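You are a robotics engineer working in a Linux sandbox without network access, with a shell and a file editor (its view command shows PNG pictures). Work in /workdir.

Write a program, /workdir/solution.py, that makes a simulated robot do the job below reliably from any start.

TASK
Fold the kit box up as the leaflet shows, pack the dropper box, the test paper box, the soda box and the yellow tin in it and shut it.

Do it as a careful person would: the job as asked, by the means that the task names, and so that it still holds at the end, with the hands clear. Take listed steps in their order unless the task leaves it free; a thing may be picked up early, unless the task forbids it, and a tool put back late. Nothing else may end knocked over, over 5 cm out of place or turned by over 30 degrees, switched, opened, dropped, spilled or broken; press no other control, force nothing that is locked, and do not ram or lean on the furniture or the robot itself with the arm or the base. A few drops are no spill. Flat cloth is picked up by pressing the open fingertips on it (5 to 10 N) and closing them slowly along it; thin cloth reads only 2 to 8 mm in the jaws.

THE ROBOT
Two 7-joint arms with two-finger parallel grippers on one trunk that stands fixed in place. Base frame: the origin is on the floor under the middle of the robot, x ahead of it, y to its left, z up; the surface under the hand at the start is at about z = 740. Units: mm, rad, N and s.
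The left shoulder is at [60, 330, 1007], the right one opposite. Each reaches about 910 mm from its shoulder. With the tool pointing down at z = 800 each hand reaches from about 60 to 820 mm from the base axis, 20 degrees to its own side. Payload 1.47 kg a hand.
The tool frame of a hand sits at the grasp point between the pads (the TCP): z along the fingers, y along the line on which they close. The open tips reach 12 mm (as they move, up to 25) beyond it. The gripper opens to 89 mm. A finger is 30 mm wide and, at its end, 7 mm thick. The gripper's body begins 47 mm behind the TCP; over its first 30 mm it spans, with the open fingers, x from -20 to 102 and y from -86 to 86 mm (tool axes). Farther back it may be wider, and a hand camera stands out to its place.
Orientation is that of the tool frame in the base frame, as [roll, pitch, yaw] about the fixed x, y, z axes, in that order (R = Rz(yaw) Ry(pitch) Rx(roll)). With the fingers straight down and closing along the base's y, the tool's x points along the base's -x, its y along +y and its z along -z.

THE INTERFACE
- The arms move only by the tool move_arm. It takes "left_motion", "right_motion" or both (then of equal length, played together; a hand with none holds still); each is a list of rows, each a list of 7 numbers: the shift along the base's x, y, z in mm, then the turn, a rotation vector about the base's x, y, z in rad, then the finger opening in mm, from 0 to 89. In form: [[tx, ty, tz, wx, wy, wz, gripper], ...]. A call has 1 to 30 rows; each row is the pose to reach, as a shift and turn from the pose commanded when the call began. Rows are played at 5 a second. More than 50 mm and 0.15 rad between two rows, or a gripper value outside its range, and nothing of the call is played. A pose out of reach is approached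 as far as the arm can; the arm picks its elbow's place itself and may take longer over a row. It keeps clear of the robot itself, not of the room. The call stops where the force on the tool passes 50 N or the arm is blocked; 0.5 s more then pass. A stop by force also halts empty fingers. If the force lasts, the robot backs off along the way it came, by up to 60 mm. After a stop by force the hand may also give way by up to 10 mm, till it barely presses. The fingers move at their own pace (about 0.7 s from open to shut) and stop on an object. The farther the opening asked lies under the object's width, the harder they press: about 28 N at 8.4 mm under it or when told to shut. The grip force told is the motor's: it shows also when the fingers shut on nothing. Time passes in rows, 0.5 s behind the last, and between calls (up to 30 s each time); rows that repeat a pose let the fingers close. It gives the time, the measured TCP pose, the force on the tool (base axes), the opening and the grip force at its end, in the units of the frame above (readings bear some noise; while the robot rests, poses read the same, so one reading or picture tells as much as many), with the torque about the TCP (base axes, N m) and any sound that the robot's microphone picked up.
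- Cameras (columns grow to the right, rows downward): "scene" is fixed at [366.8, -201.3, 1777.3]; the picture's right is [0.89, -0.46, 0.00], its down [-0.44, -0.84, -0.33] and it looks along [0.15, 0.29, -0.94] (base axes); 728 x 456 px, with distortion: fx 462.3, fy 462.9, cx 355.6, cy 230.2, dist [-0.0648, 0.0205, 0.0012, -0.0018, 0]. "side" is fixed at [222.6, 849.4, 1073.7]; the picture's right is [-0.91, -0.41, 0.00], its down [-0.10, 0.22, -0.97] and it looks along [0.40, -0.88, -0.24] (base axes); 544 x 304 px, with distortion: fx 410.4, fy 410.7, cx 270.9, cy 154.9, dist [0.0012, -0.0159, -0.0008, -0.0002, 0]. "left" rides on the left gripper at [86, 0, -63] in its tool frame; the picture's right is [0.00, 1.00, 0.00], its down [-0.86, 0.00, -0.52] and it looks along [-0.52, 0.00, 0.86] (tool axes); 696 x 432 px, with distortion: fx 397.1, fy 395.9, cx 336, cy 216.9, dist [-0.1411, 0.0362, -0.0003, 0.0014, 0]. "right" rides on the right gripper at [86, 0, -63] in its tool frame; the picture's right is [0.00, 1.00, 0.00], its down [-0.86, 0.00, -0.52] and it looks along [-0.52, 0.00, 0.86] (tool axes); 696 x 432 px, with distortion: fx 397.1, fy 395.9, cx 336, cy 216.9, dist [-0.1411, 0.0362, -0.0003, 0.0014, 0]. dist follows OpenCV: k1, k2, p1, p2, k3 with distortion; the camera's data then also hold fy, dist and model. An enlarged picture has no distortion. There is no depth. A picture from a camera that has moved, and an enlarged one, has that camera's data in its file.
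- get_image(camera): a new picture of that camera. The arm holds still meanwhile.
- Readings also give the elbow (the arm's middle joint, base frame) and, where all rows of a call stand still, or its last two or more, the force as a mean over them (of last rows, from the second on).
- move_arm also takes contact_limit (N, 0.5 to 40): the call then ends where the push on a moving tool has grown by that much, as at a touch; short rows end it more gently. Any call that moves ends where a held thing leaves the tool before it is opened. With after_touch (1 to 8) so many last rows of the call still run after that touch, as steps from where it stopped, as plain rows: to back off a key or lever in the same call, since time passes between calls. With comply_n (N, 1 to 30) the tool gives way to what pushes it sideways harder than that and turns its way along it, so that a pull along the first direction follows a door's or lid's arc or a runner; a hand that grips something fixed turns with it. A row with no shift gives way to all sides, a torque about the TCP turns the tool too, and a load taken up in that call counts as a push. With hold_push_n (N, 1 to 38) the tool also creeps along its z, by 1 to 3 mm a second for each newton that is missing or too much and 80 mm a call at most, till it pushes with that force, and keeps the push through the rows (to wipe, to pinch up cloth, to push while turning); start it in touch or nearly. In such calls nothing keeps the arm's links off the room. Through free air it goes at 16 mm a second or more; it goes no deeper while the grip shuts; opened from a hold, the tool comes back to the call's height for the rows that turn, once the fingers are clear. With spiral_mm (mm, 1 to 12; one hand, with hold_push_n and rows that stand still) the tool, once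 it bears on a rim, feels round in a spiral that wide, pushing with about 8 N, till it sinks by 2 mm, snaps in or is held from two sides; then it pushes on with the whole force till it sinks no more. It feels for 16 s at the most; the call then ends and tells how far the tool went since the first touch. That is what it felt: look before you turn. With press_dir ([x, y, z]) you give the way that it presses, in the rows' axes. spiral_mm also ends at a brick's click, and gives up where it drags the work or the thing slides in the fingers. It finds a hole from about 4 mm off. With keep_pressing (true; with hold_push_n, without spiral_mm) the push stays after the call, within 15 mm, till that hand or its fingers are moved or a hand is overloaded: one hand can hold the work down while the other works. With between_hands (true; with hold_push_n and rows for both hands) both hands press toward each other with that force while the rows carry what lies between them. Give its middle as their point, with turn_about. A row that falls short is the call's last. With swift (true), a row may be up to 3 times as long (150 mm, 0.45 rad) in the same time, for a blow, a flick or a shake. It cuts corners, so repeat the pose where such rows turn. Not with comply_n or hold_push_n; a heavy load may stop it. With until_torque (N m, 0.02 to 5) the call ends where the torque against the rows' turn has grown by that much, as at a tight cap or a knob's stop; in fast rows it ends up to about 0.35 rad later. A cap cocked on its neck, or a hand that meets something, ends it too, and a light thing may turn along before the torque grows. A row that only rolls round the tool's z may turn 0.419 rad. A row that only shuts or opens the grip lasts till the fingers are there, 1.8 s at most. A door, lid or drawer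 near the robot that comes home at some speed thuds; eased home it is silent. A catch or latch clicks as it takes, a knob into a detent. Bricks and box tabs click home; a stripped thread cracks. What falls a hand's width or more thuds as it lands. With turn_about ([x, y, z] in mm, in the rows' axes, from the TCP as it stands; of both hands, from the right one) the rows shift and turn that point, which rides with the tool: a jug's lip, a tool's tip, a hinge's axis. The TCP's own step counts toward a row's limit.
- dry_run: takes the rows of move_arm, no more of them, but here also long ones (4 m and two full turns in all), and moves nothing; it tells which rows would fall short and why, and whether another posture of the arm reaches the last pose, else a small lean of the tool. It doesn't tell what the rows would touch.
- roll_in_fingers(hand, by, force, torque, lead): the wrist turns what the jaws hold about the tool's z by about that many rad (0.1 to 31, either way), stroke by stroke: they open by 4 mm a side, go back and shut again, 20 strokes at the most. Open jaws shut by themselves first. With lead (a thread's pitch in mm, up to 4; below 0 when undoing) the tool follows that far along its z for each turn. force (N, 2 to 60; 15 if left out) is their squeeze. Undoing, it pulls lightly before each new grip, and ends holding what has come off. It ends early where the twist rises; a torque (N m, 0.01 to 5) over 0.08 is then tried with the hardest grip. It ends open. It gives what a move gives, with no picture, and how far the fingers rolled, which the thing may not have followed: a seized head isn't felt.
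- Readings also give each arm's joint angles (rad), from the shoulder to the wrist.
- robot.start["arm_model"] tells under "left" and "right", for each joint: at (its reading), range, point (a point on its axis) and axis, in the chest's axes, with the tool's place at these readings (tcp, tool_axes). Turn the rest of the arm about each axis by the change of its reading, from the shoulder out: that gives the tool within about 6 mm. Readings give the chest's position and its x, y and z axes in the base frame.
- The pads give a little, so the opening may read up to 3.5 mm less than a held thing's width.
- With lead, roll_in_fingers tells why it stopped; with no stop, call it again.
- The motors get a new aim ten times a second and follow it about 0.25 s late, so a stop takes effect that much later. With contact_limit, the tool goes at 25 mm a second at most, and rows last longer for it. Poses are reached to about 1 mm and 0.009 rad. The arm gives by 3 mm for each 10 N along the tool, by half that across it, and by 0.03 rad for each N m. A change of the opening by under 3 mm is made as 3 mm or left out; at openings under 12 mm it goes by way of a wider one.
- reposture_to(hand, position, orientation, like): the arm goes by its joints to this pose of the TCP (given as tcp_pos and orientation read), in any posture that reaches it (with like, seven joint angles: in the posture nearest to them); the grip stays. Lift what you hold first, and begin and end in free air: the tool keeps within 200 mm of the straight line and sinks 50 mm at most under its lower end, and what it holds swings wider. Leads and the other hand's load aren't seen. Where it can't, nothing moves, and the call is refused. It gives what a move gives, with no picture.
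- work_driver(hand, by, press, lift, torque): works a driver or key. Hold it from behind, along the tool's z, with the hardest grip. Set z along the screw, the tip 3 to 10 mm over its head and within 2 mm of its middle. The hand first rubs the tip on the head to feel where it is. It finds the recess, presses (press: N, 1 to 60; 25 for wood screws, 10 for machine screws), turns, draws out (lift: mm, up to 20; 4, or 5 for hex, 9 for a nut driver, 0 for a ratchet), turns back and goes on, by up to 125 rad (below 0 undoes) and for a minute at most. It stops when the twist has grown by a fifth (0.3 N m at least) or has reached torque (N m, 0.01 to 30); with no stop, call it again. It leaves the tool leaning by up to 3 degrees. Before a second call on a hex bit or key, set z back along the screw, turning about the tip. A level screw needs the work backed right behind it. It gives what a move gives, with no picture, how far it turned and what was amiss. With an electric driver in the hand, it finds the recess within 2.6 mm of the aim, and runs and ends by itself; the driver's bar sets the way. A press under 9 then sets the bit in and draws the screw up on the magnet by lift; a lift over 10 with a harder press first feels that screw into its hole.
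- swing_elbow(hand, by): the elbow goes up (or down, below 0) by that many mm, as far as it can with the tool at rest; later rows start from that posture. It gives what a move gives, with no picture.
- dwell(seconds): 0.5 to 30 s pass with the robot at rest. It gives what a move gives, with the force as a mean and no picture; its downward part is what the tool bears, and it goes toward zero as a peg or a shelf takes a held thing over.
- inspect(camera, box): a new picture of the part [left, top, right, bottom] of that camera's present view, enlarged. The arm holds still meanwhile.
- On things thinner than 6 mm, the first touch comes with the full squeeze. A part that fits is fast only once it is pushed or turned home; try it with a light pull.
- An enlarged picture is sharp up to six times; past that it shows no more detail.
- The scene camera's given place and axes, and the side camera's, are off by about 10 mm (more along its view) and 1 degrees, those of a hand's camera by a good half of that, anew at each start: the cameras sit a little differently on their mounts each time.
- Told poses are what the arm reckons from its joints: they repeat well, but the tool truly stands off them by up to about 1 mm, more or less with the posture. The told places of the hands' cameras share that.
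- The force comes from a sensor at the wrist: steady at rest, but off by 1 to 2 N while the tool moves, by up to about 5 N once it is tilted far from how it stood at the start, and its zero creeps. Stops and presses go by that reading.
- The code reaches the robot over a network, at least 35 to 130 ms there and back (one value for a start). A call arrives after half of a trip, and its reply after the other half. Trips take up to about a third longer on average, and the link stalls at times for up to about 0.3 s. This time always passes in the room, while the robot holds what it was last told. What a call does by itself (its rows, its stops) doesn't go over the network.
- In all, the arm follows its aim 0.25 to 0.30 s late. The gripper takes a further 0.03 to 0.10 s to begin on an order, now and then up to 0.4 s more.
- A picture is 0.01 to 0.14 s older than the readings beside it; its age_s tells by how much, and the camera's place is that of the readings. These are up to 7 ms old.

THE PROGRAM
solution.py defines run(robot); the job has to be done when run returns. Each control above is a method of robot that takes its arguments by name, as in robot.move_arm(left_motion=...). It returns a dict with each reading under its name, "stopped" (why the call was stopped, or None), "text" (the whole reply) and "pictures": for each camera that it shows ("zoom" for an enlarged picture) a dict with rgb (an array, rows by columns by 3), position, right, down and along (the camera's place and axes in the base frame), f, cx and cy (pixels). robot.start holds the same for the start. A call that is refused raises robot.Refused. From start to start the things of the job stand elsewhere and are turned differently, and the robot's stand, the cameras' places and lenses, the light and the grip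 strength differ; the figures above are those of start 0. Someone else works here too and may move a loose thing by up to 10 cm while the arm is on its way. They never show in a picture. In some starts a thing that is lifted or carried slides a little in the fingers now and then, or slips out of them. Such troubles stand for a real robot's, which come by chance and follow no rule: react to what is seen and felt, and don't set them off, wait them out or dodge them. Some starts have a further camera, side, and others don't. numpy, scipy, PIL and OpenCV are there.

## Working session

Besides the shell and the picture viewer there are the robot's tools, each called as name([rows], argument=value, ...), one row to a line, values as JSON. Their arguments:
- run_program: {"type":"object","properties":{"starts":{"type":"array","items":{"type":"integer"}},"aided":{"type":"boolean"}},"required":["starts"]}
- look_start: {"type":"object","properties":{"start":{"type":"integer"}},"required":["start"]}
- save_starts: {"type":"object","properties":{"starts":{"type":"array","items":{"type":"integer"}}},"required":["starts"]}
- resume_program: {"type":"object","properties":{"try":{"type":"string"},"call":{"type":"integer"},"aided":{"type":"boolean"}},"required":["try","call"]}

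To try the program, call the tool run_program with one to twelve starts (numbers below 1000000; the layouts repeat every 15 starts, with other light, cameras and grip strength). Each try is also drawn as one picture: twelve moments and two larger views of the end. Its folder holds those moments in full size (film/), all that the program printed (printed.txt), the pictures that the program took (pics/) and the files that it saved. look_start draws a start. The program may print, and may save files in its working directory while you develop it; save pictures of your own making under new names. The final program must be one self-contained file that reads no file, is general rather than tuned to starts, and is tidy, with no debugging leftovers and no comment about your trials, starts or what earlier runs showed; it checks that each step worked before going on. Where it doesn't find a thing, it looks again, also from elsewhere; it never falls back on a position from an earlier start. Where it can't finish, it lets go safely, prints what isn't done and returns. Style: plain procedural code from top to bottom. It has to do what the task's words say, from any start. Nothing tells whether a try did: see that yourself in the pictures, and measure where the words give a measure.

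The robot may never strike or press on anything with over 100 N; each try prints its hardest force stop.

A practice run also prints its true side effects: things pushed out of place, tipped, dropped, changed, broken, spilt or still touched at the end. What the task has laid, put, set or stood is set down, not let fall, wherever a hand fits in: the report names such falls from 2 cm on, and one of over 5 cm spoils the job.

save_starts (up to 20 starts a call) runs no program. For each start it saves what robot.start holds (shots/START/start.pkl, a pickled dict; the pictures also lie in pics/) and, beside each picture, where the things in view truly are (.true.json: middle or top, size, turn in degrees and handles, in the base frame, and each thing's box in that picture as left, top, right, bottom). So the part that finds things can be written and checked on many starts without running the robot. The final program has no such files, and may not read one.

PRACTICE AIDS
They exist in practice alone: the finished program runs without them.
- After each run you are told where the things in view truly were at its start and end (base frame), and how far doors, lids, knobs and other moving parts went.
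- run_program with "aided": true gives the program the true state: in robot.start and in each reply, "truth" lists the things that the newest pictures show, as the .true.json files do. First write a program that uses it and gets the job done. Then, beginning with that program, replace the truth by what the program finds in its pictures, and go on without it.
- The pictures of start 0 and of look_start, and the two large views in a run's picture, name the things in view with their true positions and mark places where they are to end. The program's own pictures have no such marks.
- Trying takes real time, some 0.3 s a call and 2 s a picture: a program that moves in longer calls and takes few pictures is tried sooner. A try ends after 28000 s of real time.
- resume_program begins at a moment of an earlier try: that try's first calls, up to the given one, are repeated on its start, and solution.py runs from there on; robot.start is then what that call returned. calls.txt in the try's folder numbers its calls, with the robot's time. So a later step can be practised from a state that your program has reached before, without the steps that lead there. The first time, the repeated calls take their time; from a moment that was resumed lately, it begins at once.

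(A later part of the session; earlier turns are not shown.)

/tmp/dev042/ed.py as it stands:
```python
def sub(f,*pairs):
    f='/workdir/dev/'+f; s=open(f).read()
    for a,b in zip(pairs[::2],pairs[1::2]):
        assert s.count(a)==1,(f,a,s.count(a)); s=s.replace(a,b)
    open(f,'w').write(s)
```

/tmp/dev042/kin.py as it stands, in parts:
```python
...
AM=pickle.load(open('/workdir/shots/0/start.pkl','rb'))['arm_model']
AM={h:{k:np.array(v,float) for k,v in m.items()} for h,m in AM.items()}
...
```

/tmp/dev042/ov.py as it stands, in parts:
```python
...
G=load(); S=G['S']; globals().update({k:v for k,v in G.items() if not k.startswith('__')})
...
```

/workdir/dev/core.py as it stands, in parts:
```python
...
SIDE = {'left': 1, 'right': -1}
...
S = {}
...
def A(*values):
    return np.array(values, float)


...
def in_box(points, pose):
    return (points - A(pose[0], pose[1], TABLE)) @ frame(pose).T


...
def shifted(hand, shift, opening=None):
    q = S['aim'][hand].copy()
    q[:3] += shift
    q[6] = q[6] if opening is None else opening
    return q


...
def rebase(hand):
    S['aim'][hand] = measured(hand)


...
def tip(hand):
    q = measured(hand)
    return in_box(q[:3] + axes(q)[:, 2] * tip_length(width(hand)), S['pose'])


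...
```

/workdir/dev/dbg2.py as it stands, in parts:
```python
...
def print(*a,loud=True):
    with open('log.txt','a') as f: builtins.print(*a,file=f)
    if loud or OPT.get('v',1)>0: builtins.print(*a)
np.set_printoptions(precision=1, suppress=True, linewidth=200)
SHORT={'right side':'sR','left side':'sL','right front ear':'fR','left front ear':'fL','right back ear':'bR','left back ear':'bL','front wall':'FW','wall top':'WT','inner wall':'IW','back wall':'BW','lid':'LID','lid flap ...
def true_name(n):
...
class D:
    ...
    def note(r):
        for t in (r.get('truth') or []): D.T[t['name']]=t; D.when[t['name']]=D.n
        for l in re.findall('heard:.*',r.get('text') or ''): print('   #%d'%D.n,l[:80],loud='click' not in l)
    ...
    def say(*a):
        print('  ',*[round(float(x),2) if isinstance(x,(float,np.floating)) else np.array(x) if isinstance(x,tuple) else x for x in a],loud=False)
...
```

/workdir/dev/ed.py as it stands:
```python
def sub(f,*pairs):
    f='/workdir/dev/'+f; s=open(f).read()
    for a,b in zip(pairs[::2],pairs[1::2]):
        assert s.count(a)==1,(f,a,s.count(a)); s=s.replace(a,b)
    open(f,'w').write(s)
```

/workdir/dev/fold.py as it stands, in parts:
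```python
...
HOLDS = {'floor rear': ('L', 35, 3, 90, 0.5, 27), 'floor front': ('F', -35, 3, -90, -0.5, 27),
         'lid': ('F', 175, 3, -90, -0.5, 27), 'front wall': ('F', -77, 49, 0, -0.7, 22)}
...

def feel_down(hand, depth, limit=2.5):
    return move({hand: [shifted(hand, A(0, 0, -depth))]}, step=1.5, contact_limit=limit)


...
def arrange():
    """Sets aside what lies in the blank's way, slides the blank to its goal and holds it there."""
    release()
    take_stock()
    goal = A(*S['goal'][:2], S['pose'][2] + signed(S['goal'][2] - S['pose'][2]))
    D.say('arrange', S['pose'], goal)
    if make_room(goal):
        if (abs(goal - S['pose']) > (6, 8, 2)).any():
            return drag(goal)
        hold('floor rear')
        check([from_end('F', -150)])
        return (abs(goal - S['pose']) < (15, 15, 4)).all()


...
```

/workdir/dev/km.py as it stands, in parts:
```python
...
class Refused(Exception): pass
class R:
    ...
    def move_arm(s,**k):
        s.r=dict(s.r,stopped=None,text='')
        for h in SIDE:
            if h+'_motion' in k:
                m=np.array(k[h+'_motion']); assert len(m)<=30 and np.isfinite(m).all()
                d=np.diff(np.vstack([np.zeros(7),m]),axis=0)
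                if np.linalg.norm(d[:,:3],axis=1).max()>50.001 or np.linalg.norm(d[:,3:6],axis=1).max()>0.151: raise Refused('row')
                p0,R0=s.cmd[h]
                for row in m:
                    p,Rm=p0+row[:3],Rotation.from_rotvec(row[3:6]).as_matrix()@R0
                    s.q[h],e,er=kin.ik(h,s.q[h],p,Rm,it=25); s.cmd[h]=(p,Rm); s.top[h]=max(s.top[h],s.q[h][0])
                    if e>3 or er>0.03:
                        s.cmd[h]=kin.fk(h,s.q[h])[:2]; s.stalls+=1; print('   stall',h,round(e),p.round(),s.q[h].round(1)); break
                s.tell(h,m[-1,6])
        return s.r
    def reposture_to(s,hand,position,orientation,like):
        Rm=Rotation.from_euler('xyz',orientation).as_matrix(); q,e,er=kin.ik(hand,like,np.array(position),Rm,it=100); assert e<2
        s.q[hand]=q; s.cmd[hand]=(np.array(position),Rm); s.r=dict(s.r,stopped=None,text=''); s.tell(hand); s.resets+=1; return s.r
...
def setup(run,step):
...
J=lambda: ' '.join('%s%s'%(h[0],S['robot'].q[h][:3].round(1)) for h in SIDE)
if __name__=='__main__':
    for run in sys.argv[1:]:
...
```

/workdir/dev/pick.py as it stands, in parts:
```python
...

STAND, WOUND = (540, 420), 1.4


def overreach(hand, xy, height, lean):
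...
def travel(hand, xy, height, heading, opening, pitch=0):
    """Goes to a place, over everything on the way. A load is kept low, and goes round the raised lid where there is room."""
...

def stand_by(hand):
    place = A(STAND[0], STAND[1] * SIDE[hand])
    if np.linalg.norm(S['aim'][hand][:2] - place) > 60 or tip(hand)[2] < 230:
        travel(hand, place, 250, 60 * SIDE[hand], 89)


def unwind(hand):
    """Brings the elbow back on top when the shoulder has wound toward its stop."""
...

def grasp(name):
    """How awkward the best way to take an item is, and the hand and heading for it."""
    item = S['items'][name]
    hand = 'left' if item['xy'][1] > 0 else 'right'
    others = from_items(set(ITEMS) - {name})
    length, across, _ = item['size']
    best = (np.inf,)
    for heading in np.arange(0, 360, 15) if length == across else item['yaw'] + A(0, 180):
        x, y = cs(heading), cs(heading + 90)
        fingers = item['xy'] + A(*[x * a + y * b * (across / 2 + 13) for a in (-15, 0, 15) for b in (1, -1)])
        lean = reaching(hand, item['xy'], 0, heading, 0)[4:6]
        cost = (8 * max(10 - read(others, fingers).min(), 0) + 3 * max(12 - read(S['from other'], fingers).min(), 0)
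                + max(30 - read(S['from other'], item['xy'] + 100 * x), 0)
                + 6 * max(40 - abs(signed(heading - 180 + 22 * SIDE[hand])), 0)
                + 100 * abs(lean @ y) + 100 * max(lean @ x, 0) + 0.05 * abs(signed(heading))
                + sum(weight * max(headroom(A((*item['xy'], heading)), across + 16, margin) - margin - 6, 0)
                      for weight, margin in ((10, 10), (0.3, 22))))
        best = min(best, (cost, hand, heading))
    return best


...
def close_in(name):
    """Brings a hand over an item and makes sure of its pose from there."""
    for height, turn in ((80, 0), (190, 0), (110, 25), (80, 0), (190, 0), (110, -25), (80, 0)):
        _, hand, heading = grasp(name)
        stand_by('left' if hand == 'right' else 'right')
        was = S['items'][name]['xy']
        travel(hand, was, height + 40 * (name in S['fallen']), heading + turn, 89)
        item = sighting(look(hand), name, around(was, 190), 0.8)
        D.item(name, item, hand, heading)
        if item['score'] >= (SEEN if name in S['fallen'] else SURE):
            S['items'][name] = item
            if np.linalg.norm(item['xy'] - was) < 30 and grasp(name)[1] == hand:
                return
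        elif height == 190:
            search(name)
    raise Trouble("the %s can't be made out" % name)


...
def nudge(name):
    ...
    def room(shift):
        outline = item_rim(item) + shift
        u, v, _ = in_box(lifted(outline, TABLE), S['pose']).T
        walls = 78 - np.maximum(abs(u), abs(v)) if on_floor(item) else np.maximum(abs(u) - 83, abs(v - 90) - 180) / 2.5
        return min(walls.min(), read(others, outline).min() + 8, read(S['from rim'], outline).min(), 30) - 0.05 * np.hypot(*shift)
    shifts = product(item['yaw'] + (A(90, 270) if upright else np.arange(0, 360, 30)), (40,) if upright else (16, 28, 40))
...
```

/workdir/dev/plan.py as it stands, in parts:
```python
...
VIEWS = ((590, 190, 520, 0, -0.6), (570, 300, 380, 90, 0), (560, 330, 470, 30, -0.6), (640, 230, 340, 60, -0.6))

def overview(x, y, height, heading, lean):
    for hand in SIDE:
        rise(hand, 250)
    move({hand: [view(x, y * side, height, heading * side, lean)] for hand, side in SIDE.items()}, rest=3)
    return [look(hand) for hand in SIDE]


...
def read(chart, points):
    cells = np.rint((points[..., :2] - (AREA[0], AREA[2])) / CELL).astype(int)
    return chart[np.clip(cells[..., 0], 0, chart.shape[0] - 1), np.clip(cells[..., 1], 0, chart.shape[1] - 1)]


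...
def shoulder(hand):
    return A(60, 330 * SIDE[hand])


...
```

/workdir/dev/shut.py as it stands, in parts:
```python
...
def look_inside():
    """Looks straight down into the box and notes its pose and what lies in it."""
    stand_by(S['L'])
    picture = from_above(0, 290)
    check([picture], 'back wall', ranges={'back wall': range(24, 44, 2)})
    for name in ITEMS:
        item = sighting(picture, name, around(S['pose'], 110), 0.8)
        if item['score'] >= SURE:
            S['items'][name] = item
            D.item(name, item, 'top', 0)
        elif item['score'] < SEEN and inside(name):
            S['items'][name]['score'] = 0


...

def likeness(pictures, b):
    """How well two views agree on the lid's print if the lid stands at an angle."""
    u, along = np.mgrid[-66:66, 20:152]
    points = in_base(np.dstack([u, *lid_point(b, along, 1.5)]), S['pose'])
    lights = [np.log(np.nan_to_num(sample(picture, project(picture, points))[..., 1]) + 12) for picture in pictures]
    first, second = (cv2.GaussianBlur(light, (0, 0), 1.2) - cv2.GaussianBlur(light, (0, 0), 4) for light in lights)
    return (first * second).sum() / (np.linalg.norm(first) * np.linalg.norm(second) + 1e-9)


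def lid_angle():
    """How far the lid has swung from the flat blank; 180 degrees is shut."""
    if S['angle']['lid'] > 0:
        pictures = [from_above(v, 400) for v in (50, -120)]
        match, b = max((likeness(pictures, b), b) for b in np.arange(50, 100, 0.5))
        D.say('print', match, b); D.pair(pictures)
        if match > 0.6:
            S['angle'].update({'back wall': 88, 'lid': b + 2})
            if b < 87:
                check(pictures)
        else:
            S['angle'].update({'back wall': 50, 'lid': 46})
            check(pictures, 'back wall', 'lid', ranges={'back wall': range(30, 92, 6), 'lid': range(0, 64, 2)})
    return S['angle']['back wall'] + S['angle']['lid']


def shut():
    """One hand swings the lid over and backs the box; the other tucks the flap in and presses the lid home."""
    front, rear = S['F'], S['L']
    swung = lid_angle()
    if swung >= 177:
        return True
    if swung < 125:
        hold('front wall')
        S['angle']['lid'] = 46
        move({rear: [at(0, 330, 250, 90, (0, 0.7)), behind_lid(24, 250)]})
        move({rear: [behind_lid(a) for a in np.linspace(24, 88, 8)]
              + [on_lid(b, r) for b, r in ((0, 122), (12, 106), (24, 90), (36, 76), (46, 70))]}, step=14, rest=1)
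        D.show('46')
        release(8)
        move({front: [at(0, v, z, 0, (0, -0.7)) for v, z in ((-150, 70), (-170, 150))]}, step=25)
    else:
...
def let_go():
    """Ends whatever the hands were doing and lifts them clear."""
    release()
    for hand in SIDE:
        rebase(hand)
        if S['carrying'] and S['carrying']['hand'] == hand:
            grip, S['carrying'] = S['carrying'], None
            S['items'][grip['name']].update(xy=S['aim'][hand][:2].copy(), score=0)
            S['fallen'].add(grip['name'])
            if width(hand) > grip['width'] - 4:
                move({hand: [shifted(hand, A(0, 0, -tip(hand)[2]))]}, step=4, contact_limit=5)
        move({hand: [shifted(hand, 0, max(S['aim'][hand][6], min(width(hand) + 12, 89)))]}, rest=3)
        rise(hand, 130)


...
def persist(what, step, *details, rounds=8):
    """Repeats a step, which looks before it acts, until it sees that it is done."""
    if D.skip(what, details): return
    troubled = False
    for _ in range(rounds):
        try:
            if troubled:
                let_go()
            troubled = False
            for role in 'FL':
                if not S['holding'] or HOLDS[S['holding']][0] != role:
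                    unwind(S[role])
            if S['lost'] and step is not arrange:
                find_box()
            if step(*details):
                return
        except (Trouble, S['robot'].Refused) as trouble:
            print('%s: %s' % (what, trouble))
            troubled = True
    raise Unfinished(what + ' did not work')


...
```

View /workdir/v/out.png

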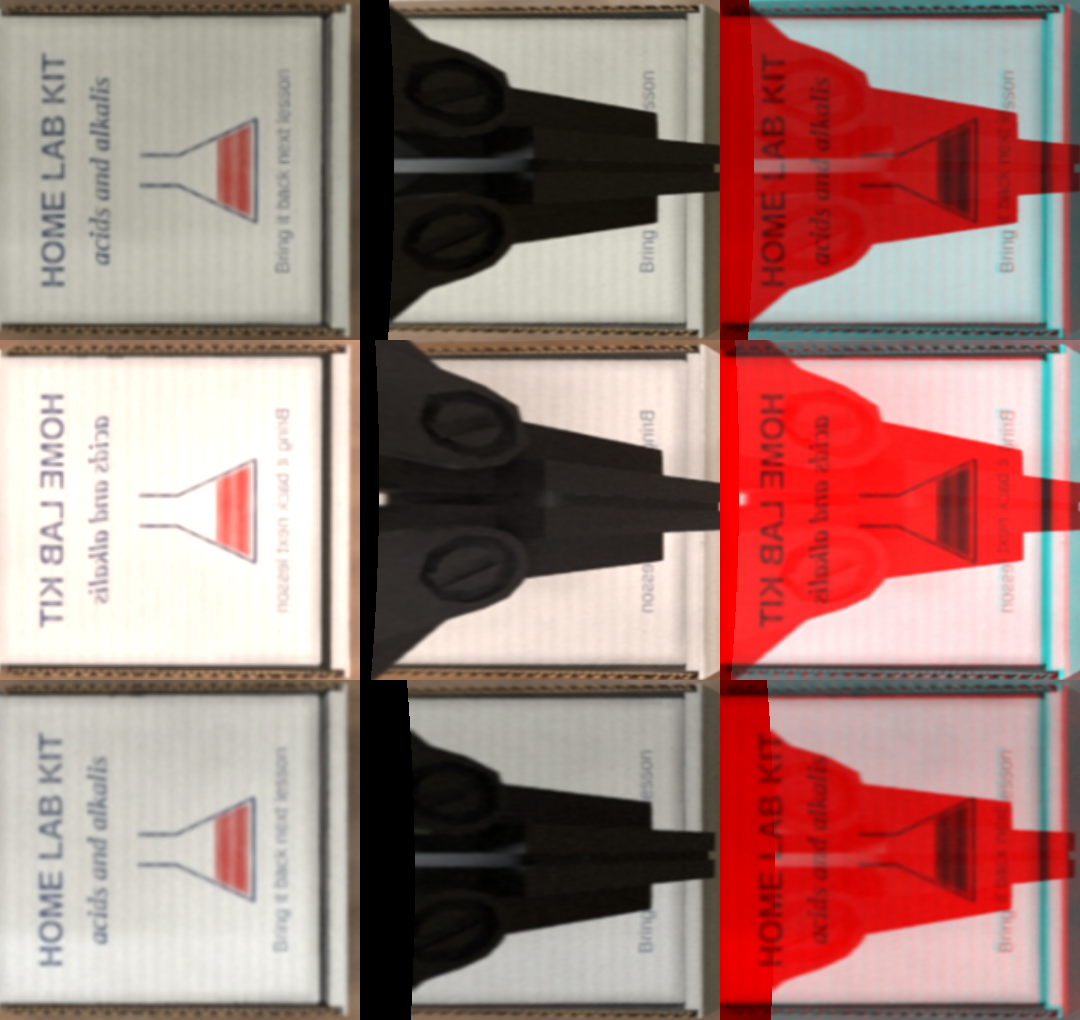

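```bash
cd /workdir/dev; sed -i 's/np.mgrid\[-66:66, 20:152\]/np.mgrid[-60:60, 20:152]/' shut.py; python3 - <<'E'
from ed import sub
sub('km.py','''                d=np.diff(np.vstack([np.zeros(7),m]),axis=0)
                if np.linalg.norm(d[:,:3],axis=1).max()>50.001 or np.linalg.norm(d[:,3:6],axis=1).max()>0.151: raise Refused('row')''',
'''                d=np.diff(np.vstack([np.zeros(7),m]),axis=0); rr=Rotation.from_rotvec(np.vstack([np.zeros(3),m[:,3:6]])); tn=(rr[1:]*rr[:-1].inv()).magnitude().max()
                s.turn=max(getattr(s,'turn',0),tn,np.linalg.norm(d[:,3:6],axis=1).max()*0)
                if np.linalg.norm(d[:,:3],axis=1).max()>50.001 or tn>0.15: print('REFUSED',d[:,:3].max(),tn); raise Refused('row')''',
'''s.top[h]=max(s.top[h],s.q[h][0])''','''s.top[h]=max(s.top[h],s.q[h][0]); s.low=np.minimum(getattr(s,'low',9),np.minimum(kin.AM[h]['range'][:,1]-s.q[h],s.q[h]-kin.AM[h]['range'][:,0]))''',
'''print('   stall',h,''','''print('   stall',S.get('what'),h,''')
E
cat > km2.py <<'E'
"""kinematic mock of the whole job: km2.py [STAND x] [WOUND] runs..."""
from km import *
import km
class DD(Quiet):
    n=0
    def skip(s,what,details): S['what']=what; return what=='survey'
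G['D']=DD()
def whole(run,quiet=False):
    setup(run,2); S.update(locked=False); rb=S['robot']; S['hold_w']=0
    def check(pictures,*names,**k):
        for n in names:
            if S['angle'][n]>=80 and n not in('back wall','lid'): S['angle'][n]=90
        if 'wall top' in names and S['angle']['front wall']>85: S['clicks']=2
    G['check']=check; G['take_stock']=lambda:G['overview'](*VIEWS[0]); G['survey']=lambda:None; G['begin']=lambda r:None
    def feel(hand,depth,limit=2.5): G['move']({hand:[shifted(hand,A(0,0,-0.6*depth))]},step=3); return True
    G['feel_down']=feel
    if 'drag0' not in G: G['drag0']=G['drag']; G['width0']=G['width']; G['lid0']=G['lid_angle']
    def drag(goal): G['drag0'](goal); S['pose']=goal+(3,0,0)
    G['drag']=drag
    G['width']=lambda h: max(G['width0'](h),3) if not S['carrying'] else S['carrying']['width']
    G['likeness']=lambda p,b: 0.9*(b==92)
    if 'put0' not in G: G['put0']=G['put']
    def put(*a): G['put0'](*a); S['hold_w']=0
    G['put']=put
    out=[]; G['print']=lambda *a: out.append(a)
    G['run'](rb)
    print(run,'goal',S['goal'].round(),'top',{h:round(float(v),1) for h,v in rb.top.items()},'margins',rb.low.round(1),'stalls',rb.stalls,'resets',rb.resets,'turn %.3f'%rb.turn,out[:3] if len(out)>1 or 'Not' in out[0][0] else '',flush=True)
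if __name__=='__main__':
    G['STAND']=(int(sys.argv[1]),420); G['WOUND']=float(sys.argv[2])
    for run in sys.argv[3:]: whole(run)
E
R1="042_start0 040_start1 040_start2 042_start3 040_start4 042_start5 042_start6"; R2="040_start7 042_start8 040_start9 042_start10 042_start11 040_start12 040_start13 042_start14"
(time OMP_NUM_THREADS=1 python3 km2.py 540 1.4 $R1) > /tmp/a.txt 2>&1 & OMP_NUM_THREADS=1 python3 km2.py 540 1.4 $R2 > /tmp/b.txt 2>&1; wait; cut -c1-260 /tmp/a.txt /tmp/b.txt
```

```text
042_start0 goal [506.  81. 180.] top {'left': 2.6, 'right': 0.7} margins [0.4 1.  0.7 0.4 1.9 1.5 0.6] stalls 0 resets 1 turn 0.144 
040_start1 goal [506. -73. 360.] top {'left': 0.7, 'right': 2.7} margins [0.3 1.1 0.9 0.4 1.9 1.5 0.4] stalls 0 resets 1 turn 0.143 
040_start2 goal [458.  25. 180.] top {'left': 1.6, 'right': 1.6} margins [1.5 1.1 1.4 0.2 1.7 1.6 0.1] stalls 0 resets 1 turn 0.143 
042_start3 goal [506. -65.   0.] top {'left': 0.3, 'right': 2.8} margins [0.2 0.9 0.5 0.4 1.9 1.5 0.6] stalls 0 resets 1 turn 0.144 
040_start4 goal [554.  89. 180.] top {'left': 0.9, 'right': 1.5} margins [1.6 0.8 1.6 0.6 1.6 1.5 0.3] stalls 0 resets 0 turn 0.143 
   stall packing right 5 [659.   2. 837.] [ 3.  -1.4 -1.6  1.1 -1.4  1.6  1. ]
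   stall packing right 4 [655.  -1. 893.] [ 3.1 -1.3 -1.6  1.  -1.3  1.7  1. ]
   stall packing right 6 [653.  -4. 942.] [ 3.1 -1.2 -1.6  1.  -1.3  1.7  0.9]
042_start5 goal [506.  57. 180.] top {'left': 1.8, 'right': 3.1} margins [0.  0.5 0.6 0.4 1.6 1.3 0.3] stalls 3 resets 2 turn 0.143 [('packing: the arm falls short of its aim',), ('The kit box is folded, packed and shut.',)]
042_start6 goal [506.  81. 180.] top {'left': 1.6, 'right': 0.7} margins [1.4 0.9 1.3 0.4 1.9 1.5 0.6] stalls 0 resets 1 turn 0.143 

real	1m55.567s
user	1m52.148s
sys	0m1.053s
040_start7 goal [458.  49. 180.] top {'left': 1.2, 'right': 1.1} margins [1.8 1.3 1.7 0.2 1.8 1.5 0.2] stalls 0 resets 2 turn 0.143 
042_start8 goal [506.  73. 180.] top {'left': 2.9, 'right': 1.6} margins [0.1 1.1 0.6 0.4 1.8 1.5 0.6] stalls 0 resets 3 turn 0.143 
040_start9 goal [554. -81.  -0.] top {'left': 0.8, 'right': 1.8} margins [1.3 1.  1.5 0.6 1.9 1.5 0.6] stalls 0 resets 2 turn 0.143 
042_start10 goal [592.  73. 180.] top {'left': 2.4, 'right': 1.8} margins [0.6 0.8 0.8 0.6 1.7 1.4 0.4] stalls 0 resets 1 turn 0.143 
042_start11 goal [554.  73. 180.] top {'left': 1.6, 'right': 1.6} margins [1.4 0.8 1.4 0.5 1.6 1.4 0.6] stalls 0 resets 1 turn 0.144 
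040_start12 goal [554. -73.   0.] top {'left': 1.3, 'right': 1.6} margins [1.4 0.9 1.3 0.5 1.7 1.5 0.6] stalls 0 resets 0 turn 0.144 
040_start13 goal [506.  73. 180.] top {'left': 1.2, 'right': 0.6} margins [1.8 1.  1.9 0.4 1.9 1.5 0.3] stalls 0 resets 0 turn 0.143 
042_start14 goal [506.  73. 180.] top {'left': 0.2, 'right': 1.6} margins [0.3 0.9 0.2 0.4 1.8 1.5 0.5] stalls 0 resets 1 turn 0.143 
```

```bash
cd /workdir/dev; cat > v7.py <<'E'
from km2 import *
import km2
setup('042_start5',15); S['goal']=S['pose']; S['hold_w']=0
mv=G['move']
def move(paths,*a,**k):
    r=mv(paths,*a,**k)
    if 'right' in paths: print('   ',sys._getframe(1).f_code.co_name,S['aim']['right'][:6].round(1),S['robot'].q['right'].round(1))
    return r
G['move']=move
p0=G['put']
def put(*a): p0(*a); S['hold_w']=0
G['put']=put
G['persist']('packing',G['pack'],rounds=4)
E
python3 v7.py 2>&1 | cut -c1-150 | tail -42
```

```text
    travel [ 540.  -420.  1002.1  -60.     0.     0. ] [ 0.2  0.  -0.4  1.9  0.   1.2  0.8]
    travel [ 667.6 -339.5  832.1    6.     0.     0. ] [ 0.1  0.6 -0.2  1.6  0.1  0.9 -0.2]
    travel [ 667.6 -339.5  843.3    6.     0.     0. ] [ 0.1  0.6 -0.2  1.6  0.1  1.  -0.2]
    take [ 667.6 -339.5  795.3    6.     0.     0. ] [ 0.1  0.7 -0.2  1.6  0.2  0.9 -0.2]
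    take [ 667.6 -339.5  769.3    6.     0.     0. ] [ 0.1  0.7 -0.2  1.6  0.2  0.8 -0.2]
    take [ 667.6 -339.5  771.1    6.     0.     0. ] [ 0.1  0.7 -0.2  1.6  0.2  0.8 -0.2]
    put [ 667.6 -339.5  791.1    6.     0.     0. ] [ 0.1  0.7 -0.2  1.6  0.2  0.9 -0.2]
    rise [ 667.6 -339.5  836.8    6.     0.     0. ] [ 0.1  0.6 -0.2  1.6  0.1  1.  -0.2]
    travel [502.1  24.2 815.1  -0.4   0.   -0. ] [ 0.8  0.5 -0.1  1.8  0.1  0.8  0.6]
    put [502.1  24.2 804.1  -0.4   0.   -0. ] [ 0.8  0.5 -0.1  1.8  0.1  0.8  0.6]
    put [502.1  24.2 770.1  -0.4   0.   -0. ] [ 0.8  0.6 -0.1  1.8  0.1  0.7  0.6]
    put [502.1  24.2 770.1  -0.4   0.   -0. ] [ 0.8  0.6 -0.1  1.8  0.1  0.7  0.6]
    rise [502.1  24.2 864.   -0.4   0.   -0. ] [ 0.8  0.4 -0.1  1.8  0.1  0.9  0.6]
    rise [ 502.1   24.2 1014.    -0.4    0.    -0. ] [ 0.8  0.3 -0.2  1.5  0.   1.3  0.7]
    travel [ 540.  -420.  1002.1  -60.     0.     0. ] [ 0.4  0.  -0.6  1.9  0.   1.2  0.8]
    travel [ 463.9 -422.1  832.1   94.    -0.     0. ] [ 0.5  0.1 -0.8  2.4  0.1  0.7 -1.9]
    travel [ 463.9 -422.1  842.1   94.    -0.     0. ] [ 0.5  0.  -0.8  2.4  0.   0.7 -1.9]
    take [ 463.9 -422.1  794.1   94.    -0.     0. ] [ 0.5  0.2 -0.7  2.4  0.2  0.6 -2. ]
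    take [ 463.9 -422.1  768.1   94.    -0.     0. ] [ 0.5  0.3 -0.7  2.4  0.3  0.5 -2.1]
    take [ 463.9 -422.1  770.8   94.    -0.     0. ] [ 0.5  0.3 -0.7  2.4  0.3  0.5 -2.1]
    put [ 463.9 -422.1  790.8   94.    -0.     0. ] [ 0.5  0.2 -0.7  2.4  0.2  0.6 -2. ]
    rise [ 463.9 -422.1  836.5   94.    -0.     0. ] [ 0.6  0.  -0.8  2.4  0.   0.7 -1.9]
    travel [562.5  80.7 814.8  -0.4   0.   -0. ] [ 1.1  0.9 -0.7  1.3  0.6  1.1  0.4]
    put [562.5  80.7 803.8  -0.4   0.   -0. ] [ 1.1  0.9 -0.7  1.3  0.6  1.1  0.4]
    put [562.5  80.7 769.8  -0.4   0.   -0. ] [ 1.1  1.  -0.6  1.4  0.6  1.   0.4]
    put [562.5  80.7 769.8  -0.4   0.   -0. ] [ 1.1  1.  -0.6  1.4  0.6  1.   0.4]
    rise [562.5  80.7 863.   -0.4   0.   -0. ] [ 1.1  0.8 -0.7  1.3  0.5  1.2  0.4]
Traceback (most recent call last):
  File "/workdir/dev/v7.py", line 13, in <module>
    G['persist']('packing',G['pack'],rounds=4)
    ~~~~~~~~~~~~^^^^^^^^^^^^^^^^^^^^^^^^^^^^^^
  File "<string>", line 1487, in persist
Unfinished: packing did not work
```

```bash
cd /workdir/dev; python3 - <<'E'
from ed import sub
s=open('pick.py').read()
a=s.index('def stand_by(hand):'); b=s.index('def grasp(name):')
s=s[:a]+'''def twist(hand):
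    """How far the shoulder has wound toward its stop, as it does when the hand turns near it."""
    joints = S['reply'][hand + '_joint angles']
    return joints[0] - joints[1]


def stand_by(hand):
    """Takes a hand out of the way and brings its elbow back on top."""
    place = A(540, 420 * SIDE[hand])
    if np.linalg.norm(S['aim'][hand][:2] - place) > 60 or tip(hand)[2] < 230:
        travel(hand, place, 250, 60 * SIDE[hand], 89)
    if twist(hand) > TWISTED:
        D.say('twisted', hand, np.array(S['reply'][hand + '_joint angles']))
        note(S['robot'].reposture_to(hand=hand, position=list(S['reply'][hand + '_tcp_pos']),
                                     orientation=list(S['reply'][hand + '_orientation']), like=[-0.2, 0, 0, 1.9, 0, 1.2, 0.8]))
        rebase(hand)
        D.say('untwisted', np.array(S['reply'][hand + '_joint angles']), S['reply']['stopped'], S['aim'][hand])


'''+s[b:]
open('pick.py','w').write(s)
sub('pick.py','''STAND, WOUND = (540, 420), 1.4

''','''TWISTED = 0.9

''','''        was = S['items'][name]['xy']
''','''        if twist(hand) > TWISTED and tip(hand)[2] > 150:
            stand_by(hand)
        was = S['items'][name]['xy']
''')
sub('shut.py','''            for role in 'FL':
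                if not S['holding'] or HOLDS[S['holding']][0] != role:
                    unwind(S[role])
''','''            for role in 'FL':
                if twist(S[role]) > TWISTED + 0.3 and not (S['holding'] and HOLDS[S['holding']][0] == role):
                    stand_by(S[role])
''')
sub('km2.py','''G['STAND']=(int(sys.argv[1]),420); G['WOUND']=float(sys.argv[2])''','''G['TWISTED']=float(sys.argv[2])''')
E
cat > km3.py <<'E'
from km2 import *
G['TWISTED']=float(sys.argv[1]); rng=np.random.default_rng(int(sys.argv[2])); bad=0; res=[]; tops=[]
p0=G['put']
def put(*a): p0(*a); S['hold_w']=0
G['put']=put; G['print']=lambda *a: print('    ',*a)
runs=['042_start%d'%k for k in (0,3,5,8,11,16,22,27)]
for t in range(int(sys.argv[3])):
    run=runs[t%8]; setup(run,15); S['hold_w']=0; placed_=[]
    for n,i in S['items'].items():
        while True:
            xy=A(rng.uniform(S['edge']+35,800),rng.uniform(-430,400)); u,v,_=in_box(A(*xy,740),S['pose'])
            if read(S['from rim'],xy)>35 and (abs(u)>170 or v>375 or v<-225) and all(np.linalg.norm(xy-p)>100 for p in placed_) and min(np.linalg.norm(xy-shoulder(h)) for h in SIDE)<790: break
        placed_.append(xy); i.update(xy=xy,yaw=rng.uniform(0,180))
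    try: G['persist']('packing',G['pack'],rounds=7)
    except Exception as e: print('  ',run,repr(e),np.round(placed_))
    rb=S['robot']; bad+=rb.stalls>0; res.append(rb.resets); tops.append(round(float(max(rb.top.values())),1))
print('bad',bad,'resets',np.mean(res),tops)
E
(OMP_NUM_THREADS=1 python3 km3.py 0.9 1 48) > /tmp/a.txt 2>&1 & OMP_NUM_THREADS=1 python3 km3.py 0.6 1 48 > /tmp/b.txt 2>&1; wait; cut -c1-260 /tmp/a.txt /tmp/b.txt
```

```text
   stall packing right 4 [ 510.   70. 1013.] [ 3.1 -1.  -1.6  1.3 -1.   1.7  1.2]
bad 1 resets 1.0625 [1.8, 1.9, 2.0, 1.9, 1.6, 1.9, 1.8, 1.9, 1.8, 1.9, 2.0, 1.9, 1.6, 1.9, 1.8, 1.9, 1.8, 1.9, 2.0, 1.9, 1.9, 1.9, 1.8, 1.9, 1.8, 1.9, 2.0, 1.9, 1.7, 1.9, 1.8, 1.9, 1.8, 1.9, 2.0, 1.9, 2.6, 1.9, 3.1, 1.9, 1.8, 1.9, 2.0, 1.9, 2.6, 1.9, 1.8, 1.9]
bad 0 resets 1.3333333333333333 [1.8, 1.9, 2.0, 1.9, 1.0, 1.9, 1.8, 1.9, 1.8, 1.9, 2.0, 1.9, 1.0, 1.9, 1.8, 1.9, 1.8, 1.9, 2.0, 1.9, 1.0, 1.9, 1.8, 1.9, 1.8, 1.9, 2.0, 1.9, 1.2, 1.9, 1.8, 1.9, 1.8, 1.9, 2.0, 1.9, 1.3, 1.9, 1.8, 1.9, 1.8, 1.9, 2.0, 1.9, 1.0, 1.
```

```bash
cd /workdir/dev; ls; wc -l core.py see.py blank.py model.py items.py plan.py pick.py sight.py fold.py shut.py dbg2.py; grep -n "TWISTED" *.py
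```

```text
bak040
bak042
blank.py
build.py
core.py
dbg.py
dbg2.py
e1.py
e2.py
e3.py
e4.py
ed.py
fold.py
fold_028.py
geo.py
gm.py
items.py
kin.py
km.py
km2.py
km3.py
lay.py
lib0.py
lk.py
mock.py
model.py
mont.py
mounts.pkl
off.py
ov.py
ov2.py
pick.py
plan.py
rect.py
res.py
res2.py
s1.py
see.py
shut.py
sight.py
smoke.py
t1.py
t10.py
t11.py
t12.py
t2.py
t3.py
t4.py
t5.py
t6.py
t7.py
t8.py
t9.py
tf.py
top.py
v1.py
v2.py
v3.py
v4.py
v5.py
v6.py
v7.py
x1.py
x2.py
x3.py
  188 core.py
   98 see.py
  134 blank.py
  107 model.py
   68 items.py
  143 plan.py
  245 pick.py
   42 sight.py
  286 fold.py
  213 shut.py
  111 dbg2.py
 1635 total
km2.py:29:    G['TWISTED']=float(sys.argv[2])
km3.py:2:G['TWISTED']=float(sys.argv[1]); rng=np.random.default_rng(int(sys.argv[2])); bad=0; res=[]; tops=[]
pick.py:5:TWISTED = 0.9
pick.py:79:    if twist(hand) > TWISTED:
pick.py:117:        if twist(hand) > TWISTED and tip(hand)[2] > 150:
shut.py:171:                if twist(S[role]) > TWISTED + 0.3 and not (S['holding'] and HOLDS[S['holding']][0] == role):
```

```bash
cd /workdir/dev; cat core.py; cat build.py
```

```text
import re
from itertools import product

import cv2
import numpy as np
from scipy.spatial.transform import Rotation

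TABLE = 740.
SIDE = {'left': 1, 'right': -1}
AREA, CELL = (240, 960, -620, 620), 4.
DOWN = [0, 0, -1]
HIGH = 95
SURE, SEEN = 0.84, 0.5
CLEAR = 30

S = {}


class Trouble(Exception):
    """A step went wrong and may be tried again."""


class Unfinished(Exception):
    """The job can't go on."""


def A(*values):
    return np.array(values, float)


def unit(v):
    return np.asarray(v, float) / np.linalg.norm(v)


def cs(degrees):
    return A(np.cos(np.radians(degrees)), np.sin(np.radians(degrees)))


def signed(degrees):
    return (degrees + 180) % 360 - 180


def lifted(points, z):
    return np.concatenate([points, np.full(points.shape[:-1] + (1,), z)], -1)


def frame(pose):
    """The box's axes: u across it and away from the robot, v toward the lid, z up."""
    c, s = cs(pose[2])
    return A(A(c, s, 0) * S['mirror'], (-s, c, 0), (0, 0, 1))


def in_base(points, pose):
    return points @ frame(pose) + A(pose[0], pose[1], TABLE)


def in_box(points, pose):
    return (points - A(pose[0], pose[1], TABLE)) @ frame(pose).T


def way(u, v, z=0):
    return A(u, v, z) @ frame(S['pose'])


# A hand's pose: x, y, z of the TCP; the heading of its camera's side; its lean along x and y; the opening.

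def tip_length(opening):
    return np.sqrt(55 ** 2 - (opening / 2 - 9) ** 2) - 29.9


def lean_turn(lean):
    n = np.linalg.norm(lean)
    return Rotation.from_rotvec(A(-lean[1], lean[0], 0) * (np.arctan(n) / n if n > 1e-9 else 0)).as_matrix()


def axes(q):
    c, s = cs(q[3])
    return lean_turn(q[4:6]) @ A((c, s, 0), (s, -c, 0), (0, 0, -1))


def tips_at(x, y, height, heading, lean, opening):
    q = A(x, y, TABLE + height, heading, *lean, opening)
    q[:3] -= axes(q)[:, 2] * tip_length(opening)
    return q


def at(u, v, z, heading, lean=(0, 0), opening=0):
    """The pose with the fingertips at a place of the box; heading and lean are in the box's axes too."""
    d = way(*cs(heading))
    return tips_at(*in_base(A(u, v, z), S['pose'])[:2], z, np.degrees(np.arctan2(d[1], d[0])), way(*lean)[:2], opening)


def shifted(hand, shift, opening=None):
    q = S['aim'][hand].copy()
    q[:3] += shift
    q[6] = q[6] if opening is None else opening
    return q


def measured(hand):
    turn = Rotation.from_euler('xyz', S['reply'][hand + '_orientation']).as_matrix()
    lean = turn[:2, 2] / turn[2, 2]
    x = lean_turn(lean).T @ turn[:, 0]
    aim = S['aim'][hand]
    return A(*S['reply'][hand + '_tcp_pos'], aim[3] + signed(np.degrees(np.arctan2(x[1], x[0])) - aim[3]), *lean, aim[6])


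def rebase(hand):
    S['aim'][hand] = measured(hand)


def width(hand):
    return S['reply'][hand + '_gripper_width']


def tip(hand):
    q = measured(hand)
    return in_box(q[:3] + axes(q)[:, 2] * tip_length(width(hand)), S['pose'])


def force(hand):
    return frame(S['pose']) @ S['reply'][hand + '_wrist_force']


def note(reply):
    S['reply'] = reply
    S['clicks'] += ' '.join(re.findall('heard:.*', reply['text'])).count('click')


def wound(hand, heading):
    """A heading as the wrist reaches it."""
    centre = 180 + 158 * SIDE[hand]
    return centre + signed(heading - centre)


def move(paths, step=45., turn=8., rest=0, **options):
    """Takes one or both hands through poses; tells whether a touch ended it."""
    hands = list(paths)
    rows = [A(*[S['aim'][h] for h in hands])]
    for k in range(max(map(len, paths.values()))):
        goal = A(*[paths[h][min(k, len(paths[h]) - 1)] for h in hands])
        for q, now, h in zip(goal, rows[-1], hands):
            if abs(q[3] - now[3]) > 1e-6:
                q[3] = wound(h, q[3])
        d = goal - rows[-1]
        turns = np.hypot(d[:, 3], np.degrees(np.linalg.norm(d[:, 4:6], axis=1)))
        count = max(1, *np.linalg.norm(d[:, :3], axis=1) / step, *turns / turn)
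        rows += list(np.linspace(rows[-1], goal, int(np.ceil(count - 1e-6)) + 1)[1:])
    rows = A(*rows[1:], *[rows[-1]] * rest)
    for first in range(0, len(rows), 30):
        motion = {}
        for h, part in zip(hands, rows[first:first + 30].swapaxes(0, 1)):
            start = S['aim'][h]
            motion[h + '_motion'] = [np.r_[q[:3] - start[:3], Rotation.from_matrix(axes(q) @ axes(start).T).as_rotvec(),
                                           np.clip(q[6], 0, 89)].tolist() for q in part]
        note(S['robot'].move_arm(**motion, **options))
        stop = S['reply']['stopped']
        row = re.search(r'row (\d+)', stop or '')
        last = min(first + (int(row.group(1)) if row else 30), len(rows)) - 1
        S['aim'].update(zip(hands, rows[last].copy()))
        D.trace(paths, options)
        gaps = {h: np.linalg.norm(measured(h)[:3] - S['aim'][h][:3]) - np.linalg.norm(force(h)) for h in hands}
        astray = [h for h in hands if stop or gaps[h] > 5 and 'hold_push_n' not in options]
        for h in astray:
            D.short(h, gaps[h], stop)
            rebase(h)
        if stop and 'changed by as much' in stop:
            return True
        if stop and ('held thing' not in stop or S['carrying']) or astray and max(gaps.values()) > 75:
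            raise Trouble(stop or 'the arm falls short of its aim')
        if stop or astray and last + 1 < len(rows):
            return move(dict(zip(hands, rows[min(last + 1, len(rows) - 1):].swapaxes(0, 1))), step, turn, **options)
    return False


def wait(seconds):
    note(S['robot'].dwell(seconds=seconds))


def begin(robot):
    S.clear()
    S.update(robot=robot, reply=robot.start, aim={}, mirror=1, pose=np.zeros(3), clicks=0, misses=0, locked=False, lost=False,
             carrying=None, holding=None, mount={hand: np.zeros(6) for hand in SIDE}, white={}, items={}, fallen=set(),
             angle=dict.fromkeys(PANELS, 0))
    for hand, side in SIDE.items():
        heading = 180 + side * (150 + np.degrees(robot.start[hand + '_joint angles'][6]))
        S['aim'][hand] = A(0, 0, 0, heading, 0, 0, width(hand))
        rebase(hand)
"""build.py [final] [cheat] [v=N] [stop=N] [resume=RUN:STEP]"""
import sys,re,glob,pickle,zlib,base64
parts='core see blank model items plan pick sight fold shut'.split()
src=''.join(open('/workdir/dev/%s.py'%n).read() for n in parts)
opt={}
for a in sys.argv[1:]:
    k,_,v=a.partition('='); opt[k]=int(v) if v.lstrip('-').isdigit() else v or True
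if opt.get('final'):
    src=''.join(l for l in src.splitlines(True) if not re.match(r'\s*(if )?D\.',l))
    assert not re.search(r'\bD\.',src)
else:
    if 'resume' in opt:
        run,step=opt['resume'].split(':'); f=glob.glob('/workdir/runs/%s*/state_%s.pkl'%(run,step))[0]; raw=open(f,'rb').read()
        src=src.replace('    begin(robot)\n','    S.update(robot=robot)\n')
        print(f,'call',pickle.loads(raw)['n']); opt['state']=base64.b64encode(zlib.compress(raw)).decode()
    src+=open('/workdir/dev/dbg2.py').read()+'OPT=%r\n'%opt
compile(src,'solution.py','exec'); open('/workdir/solution.py','w').write(src); print(len(src.splitlines()),'lines')
```

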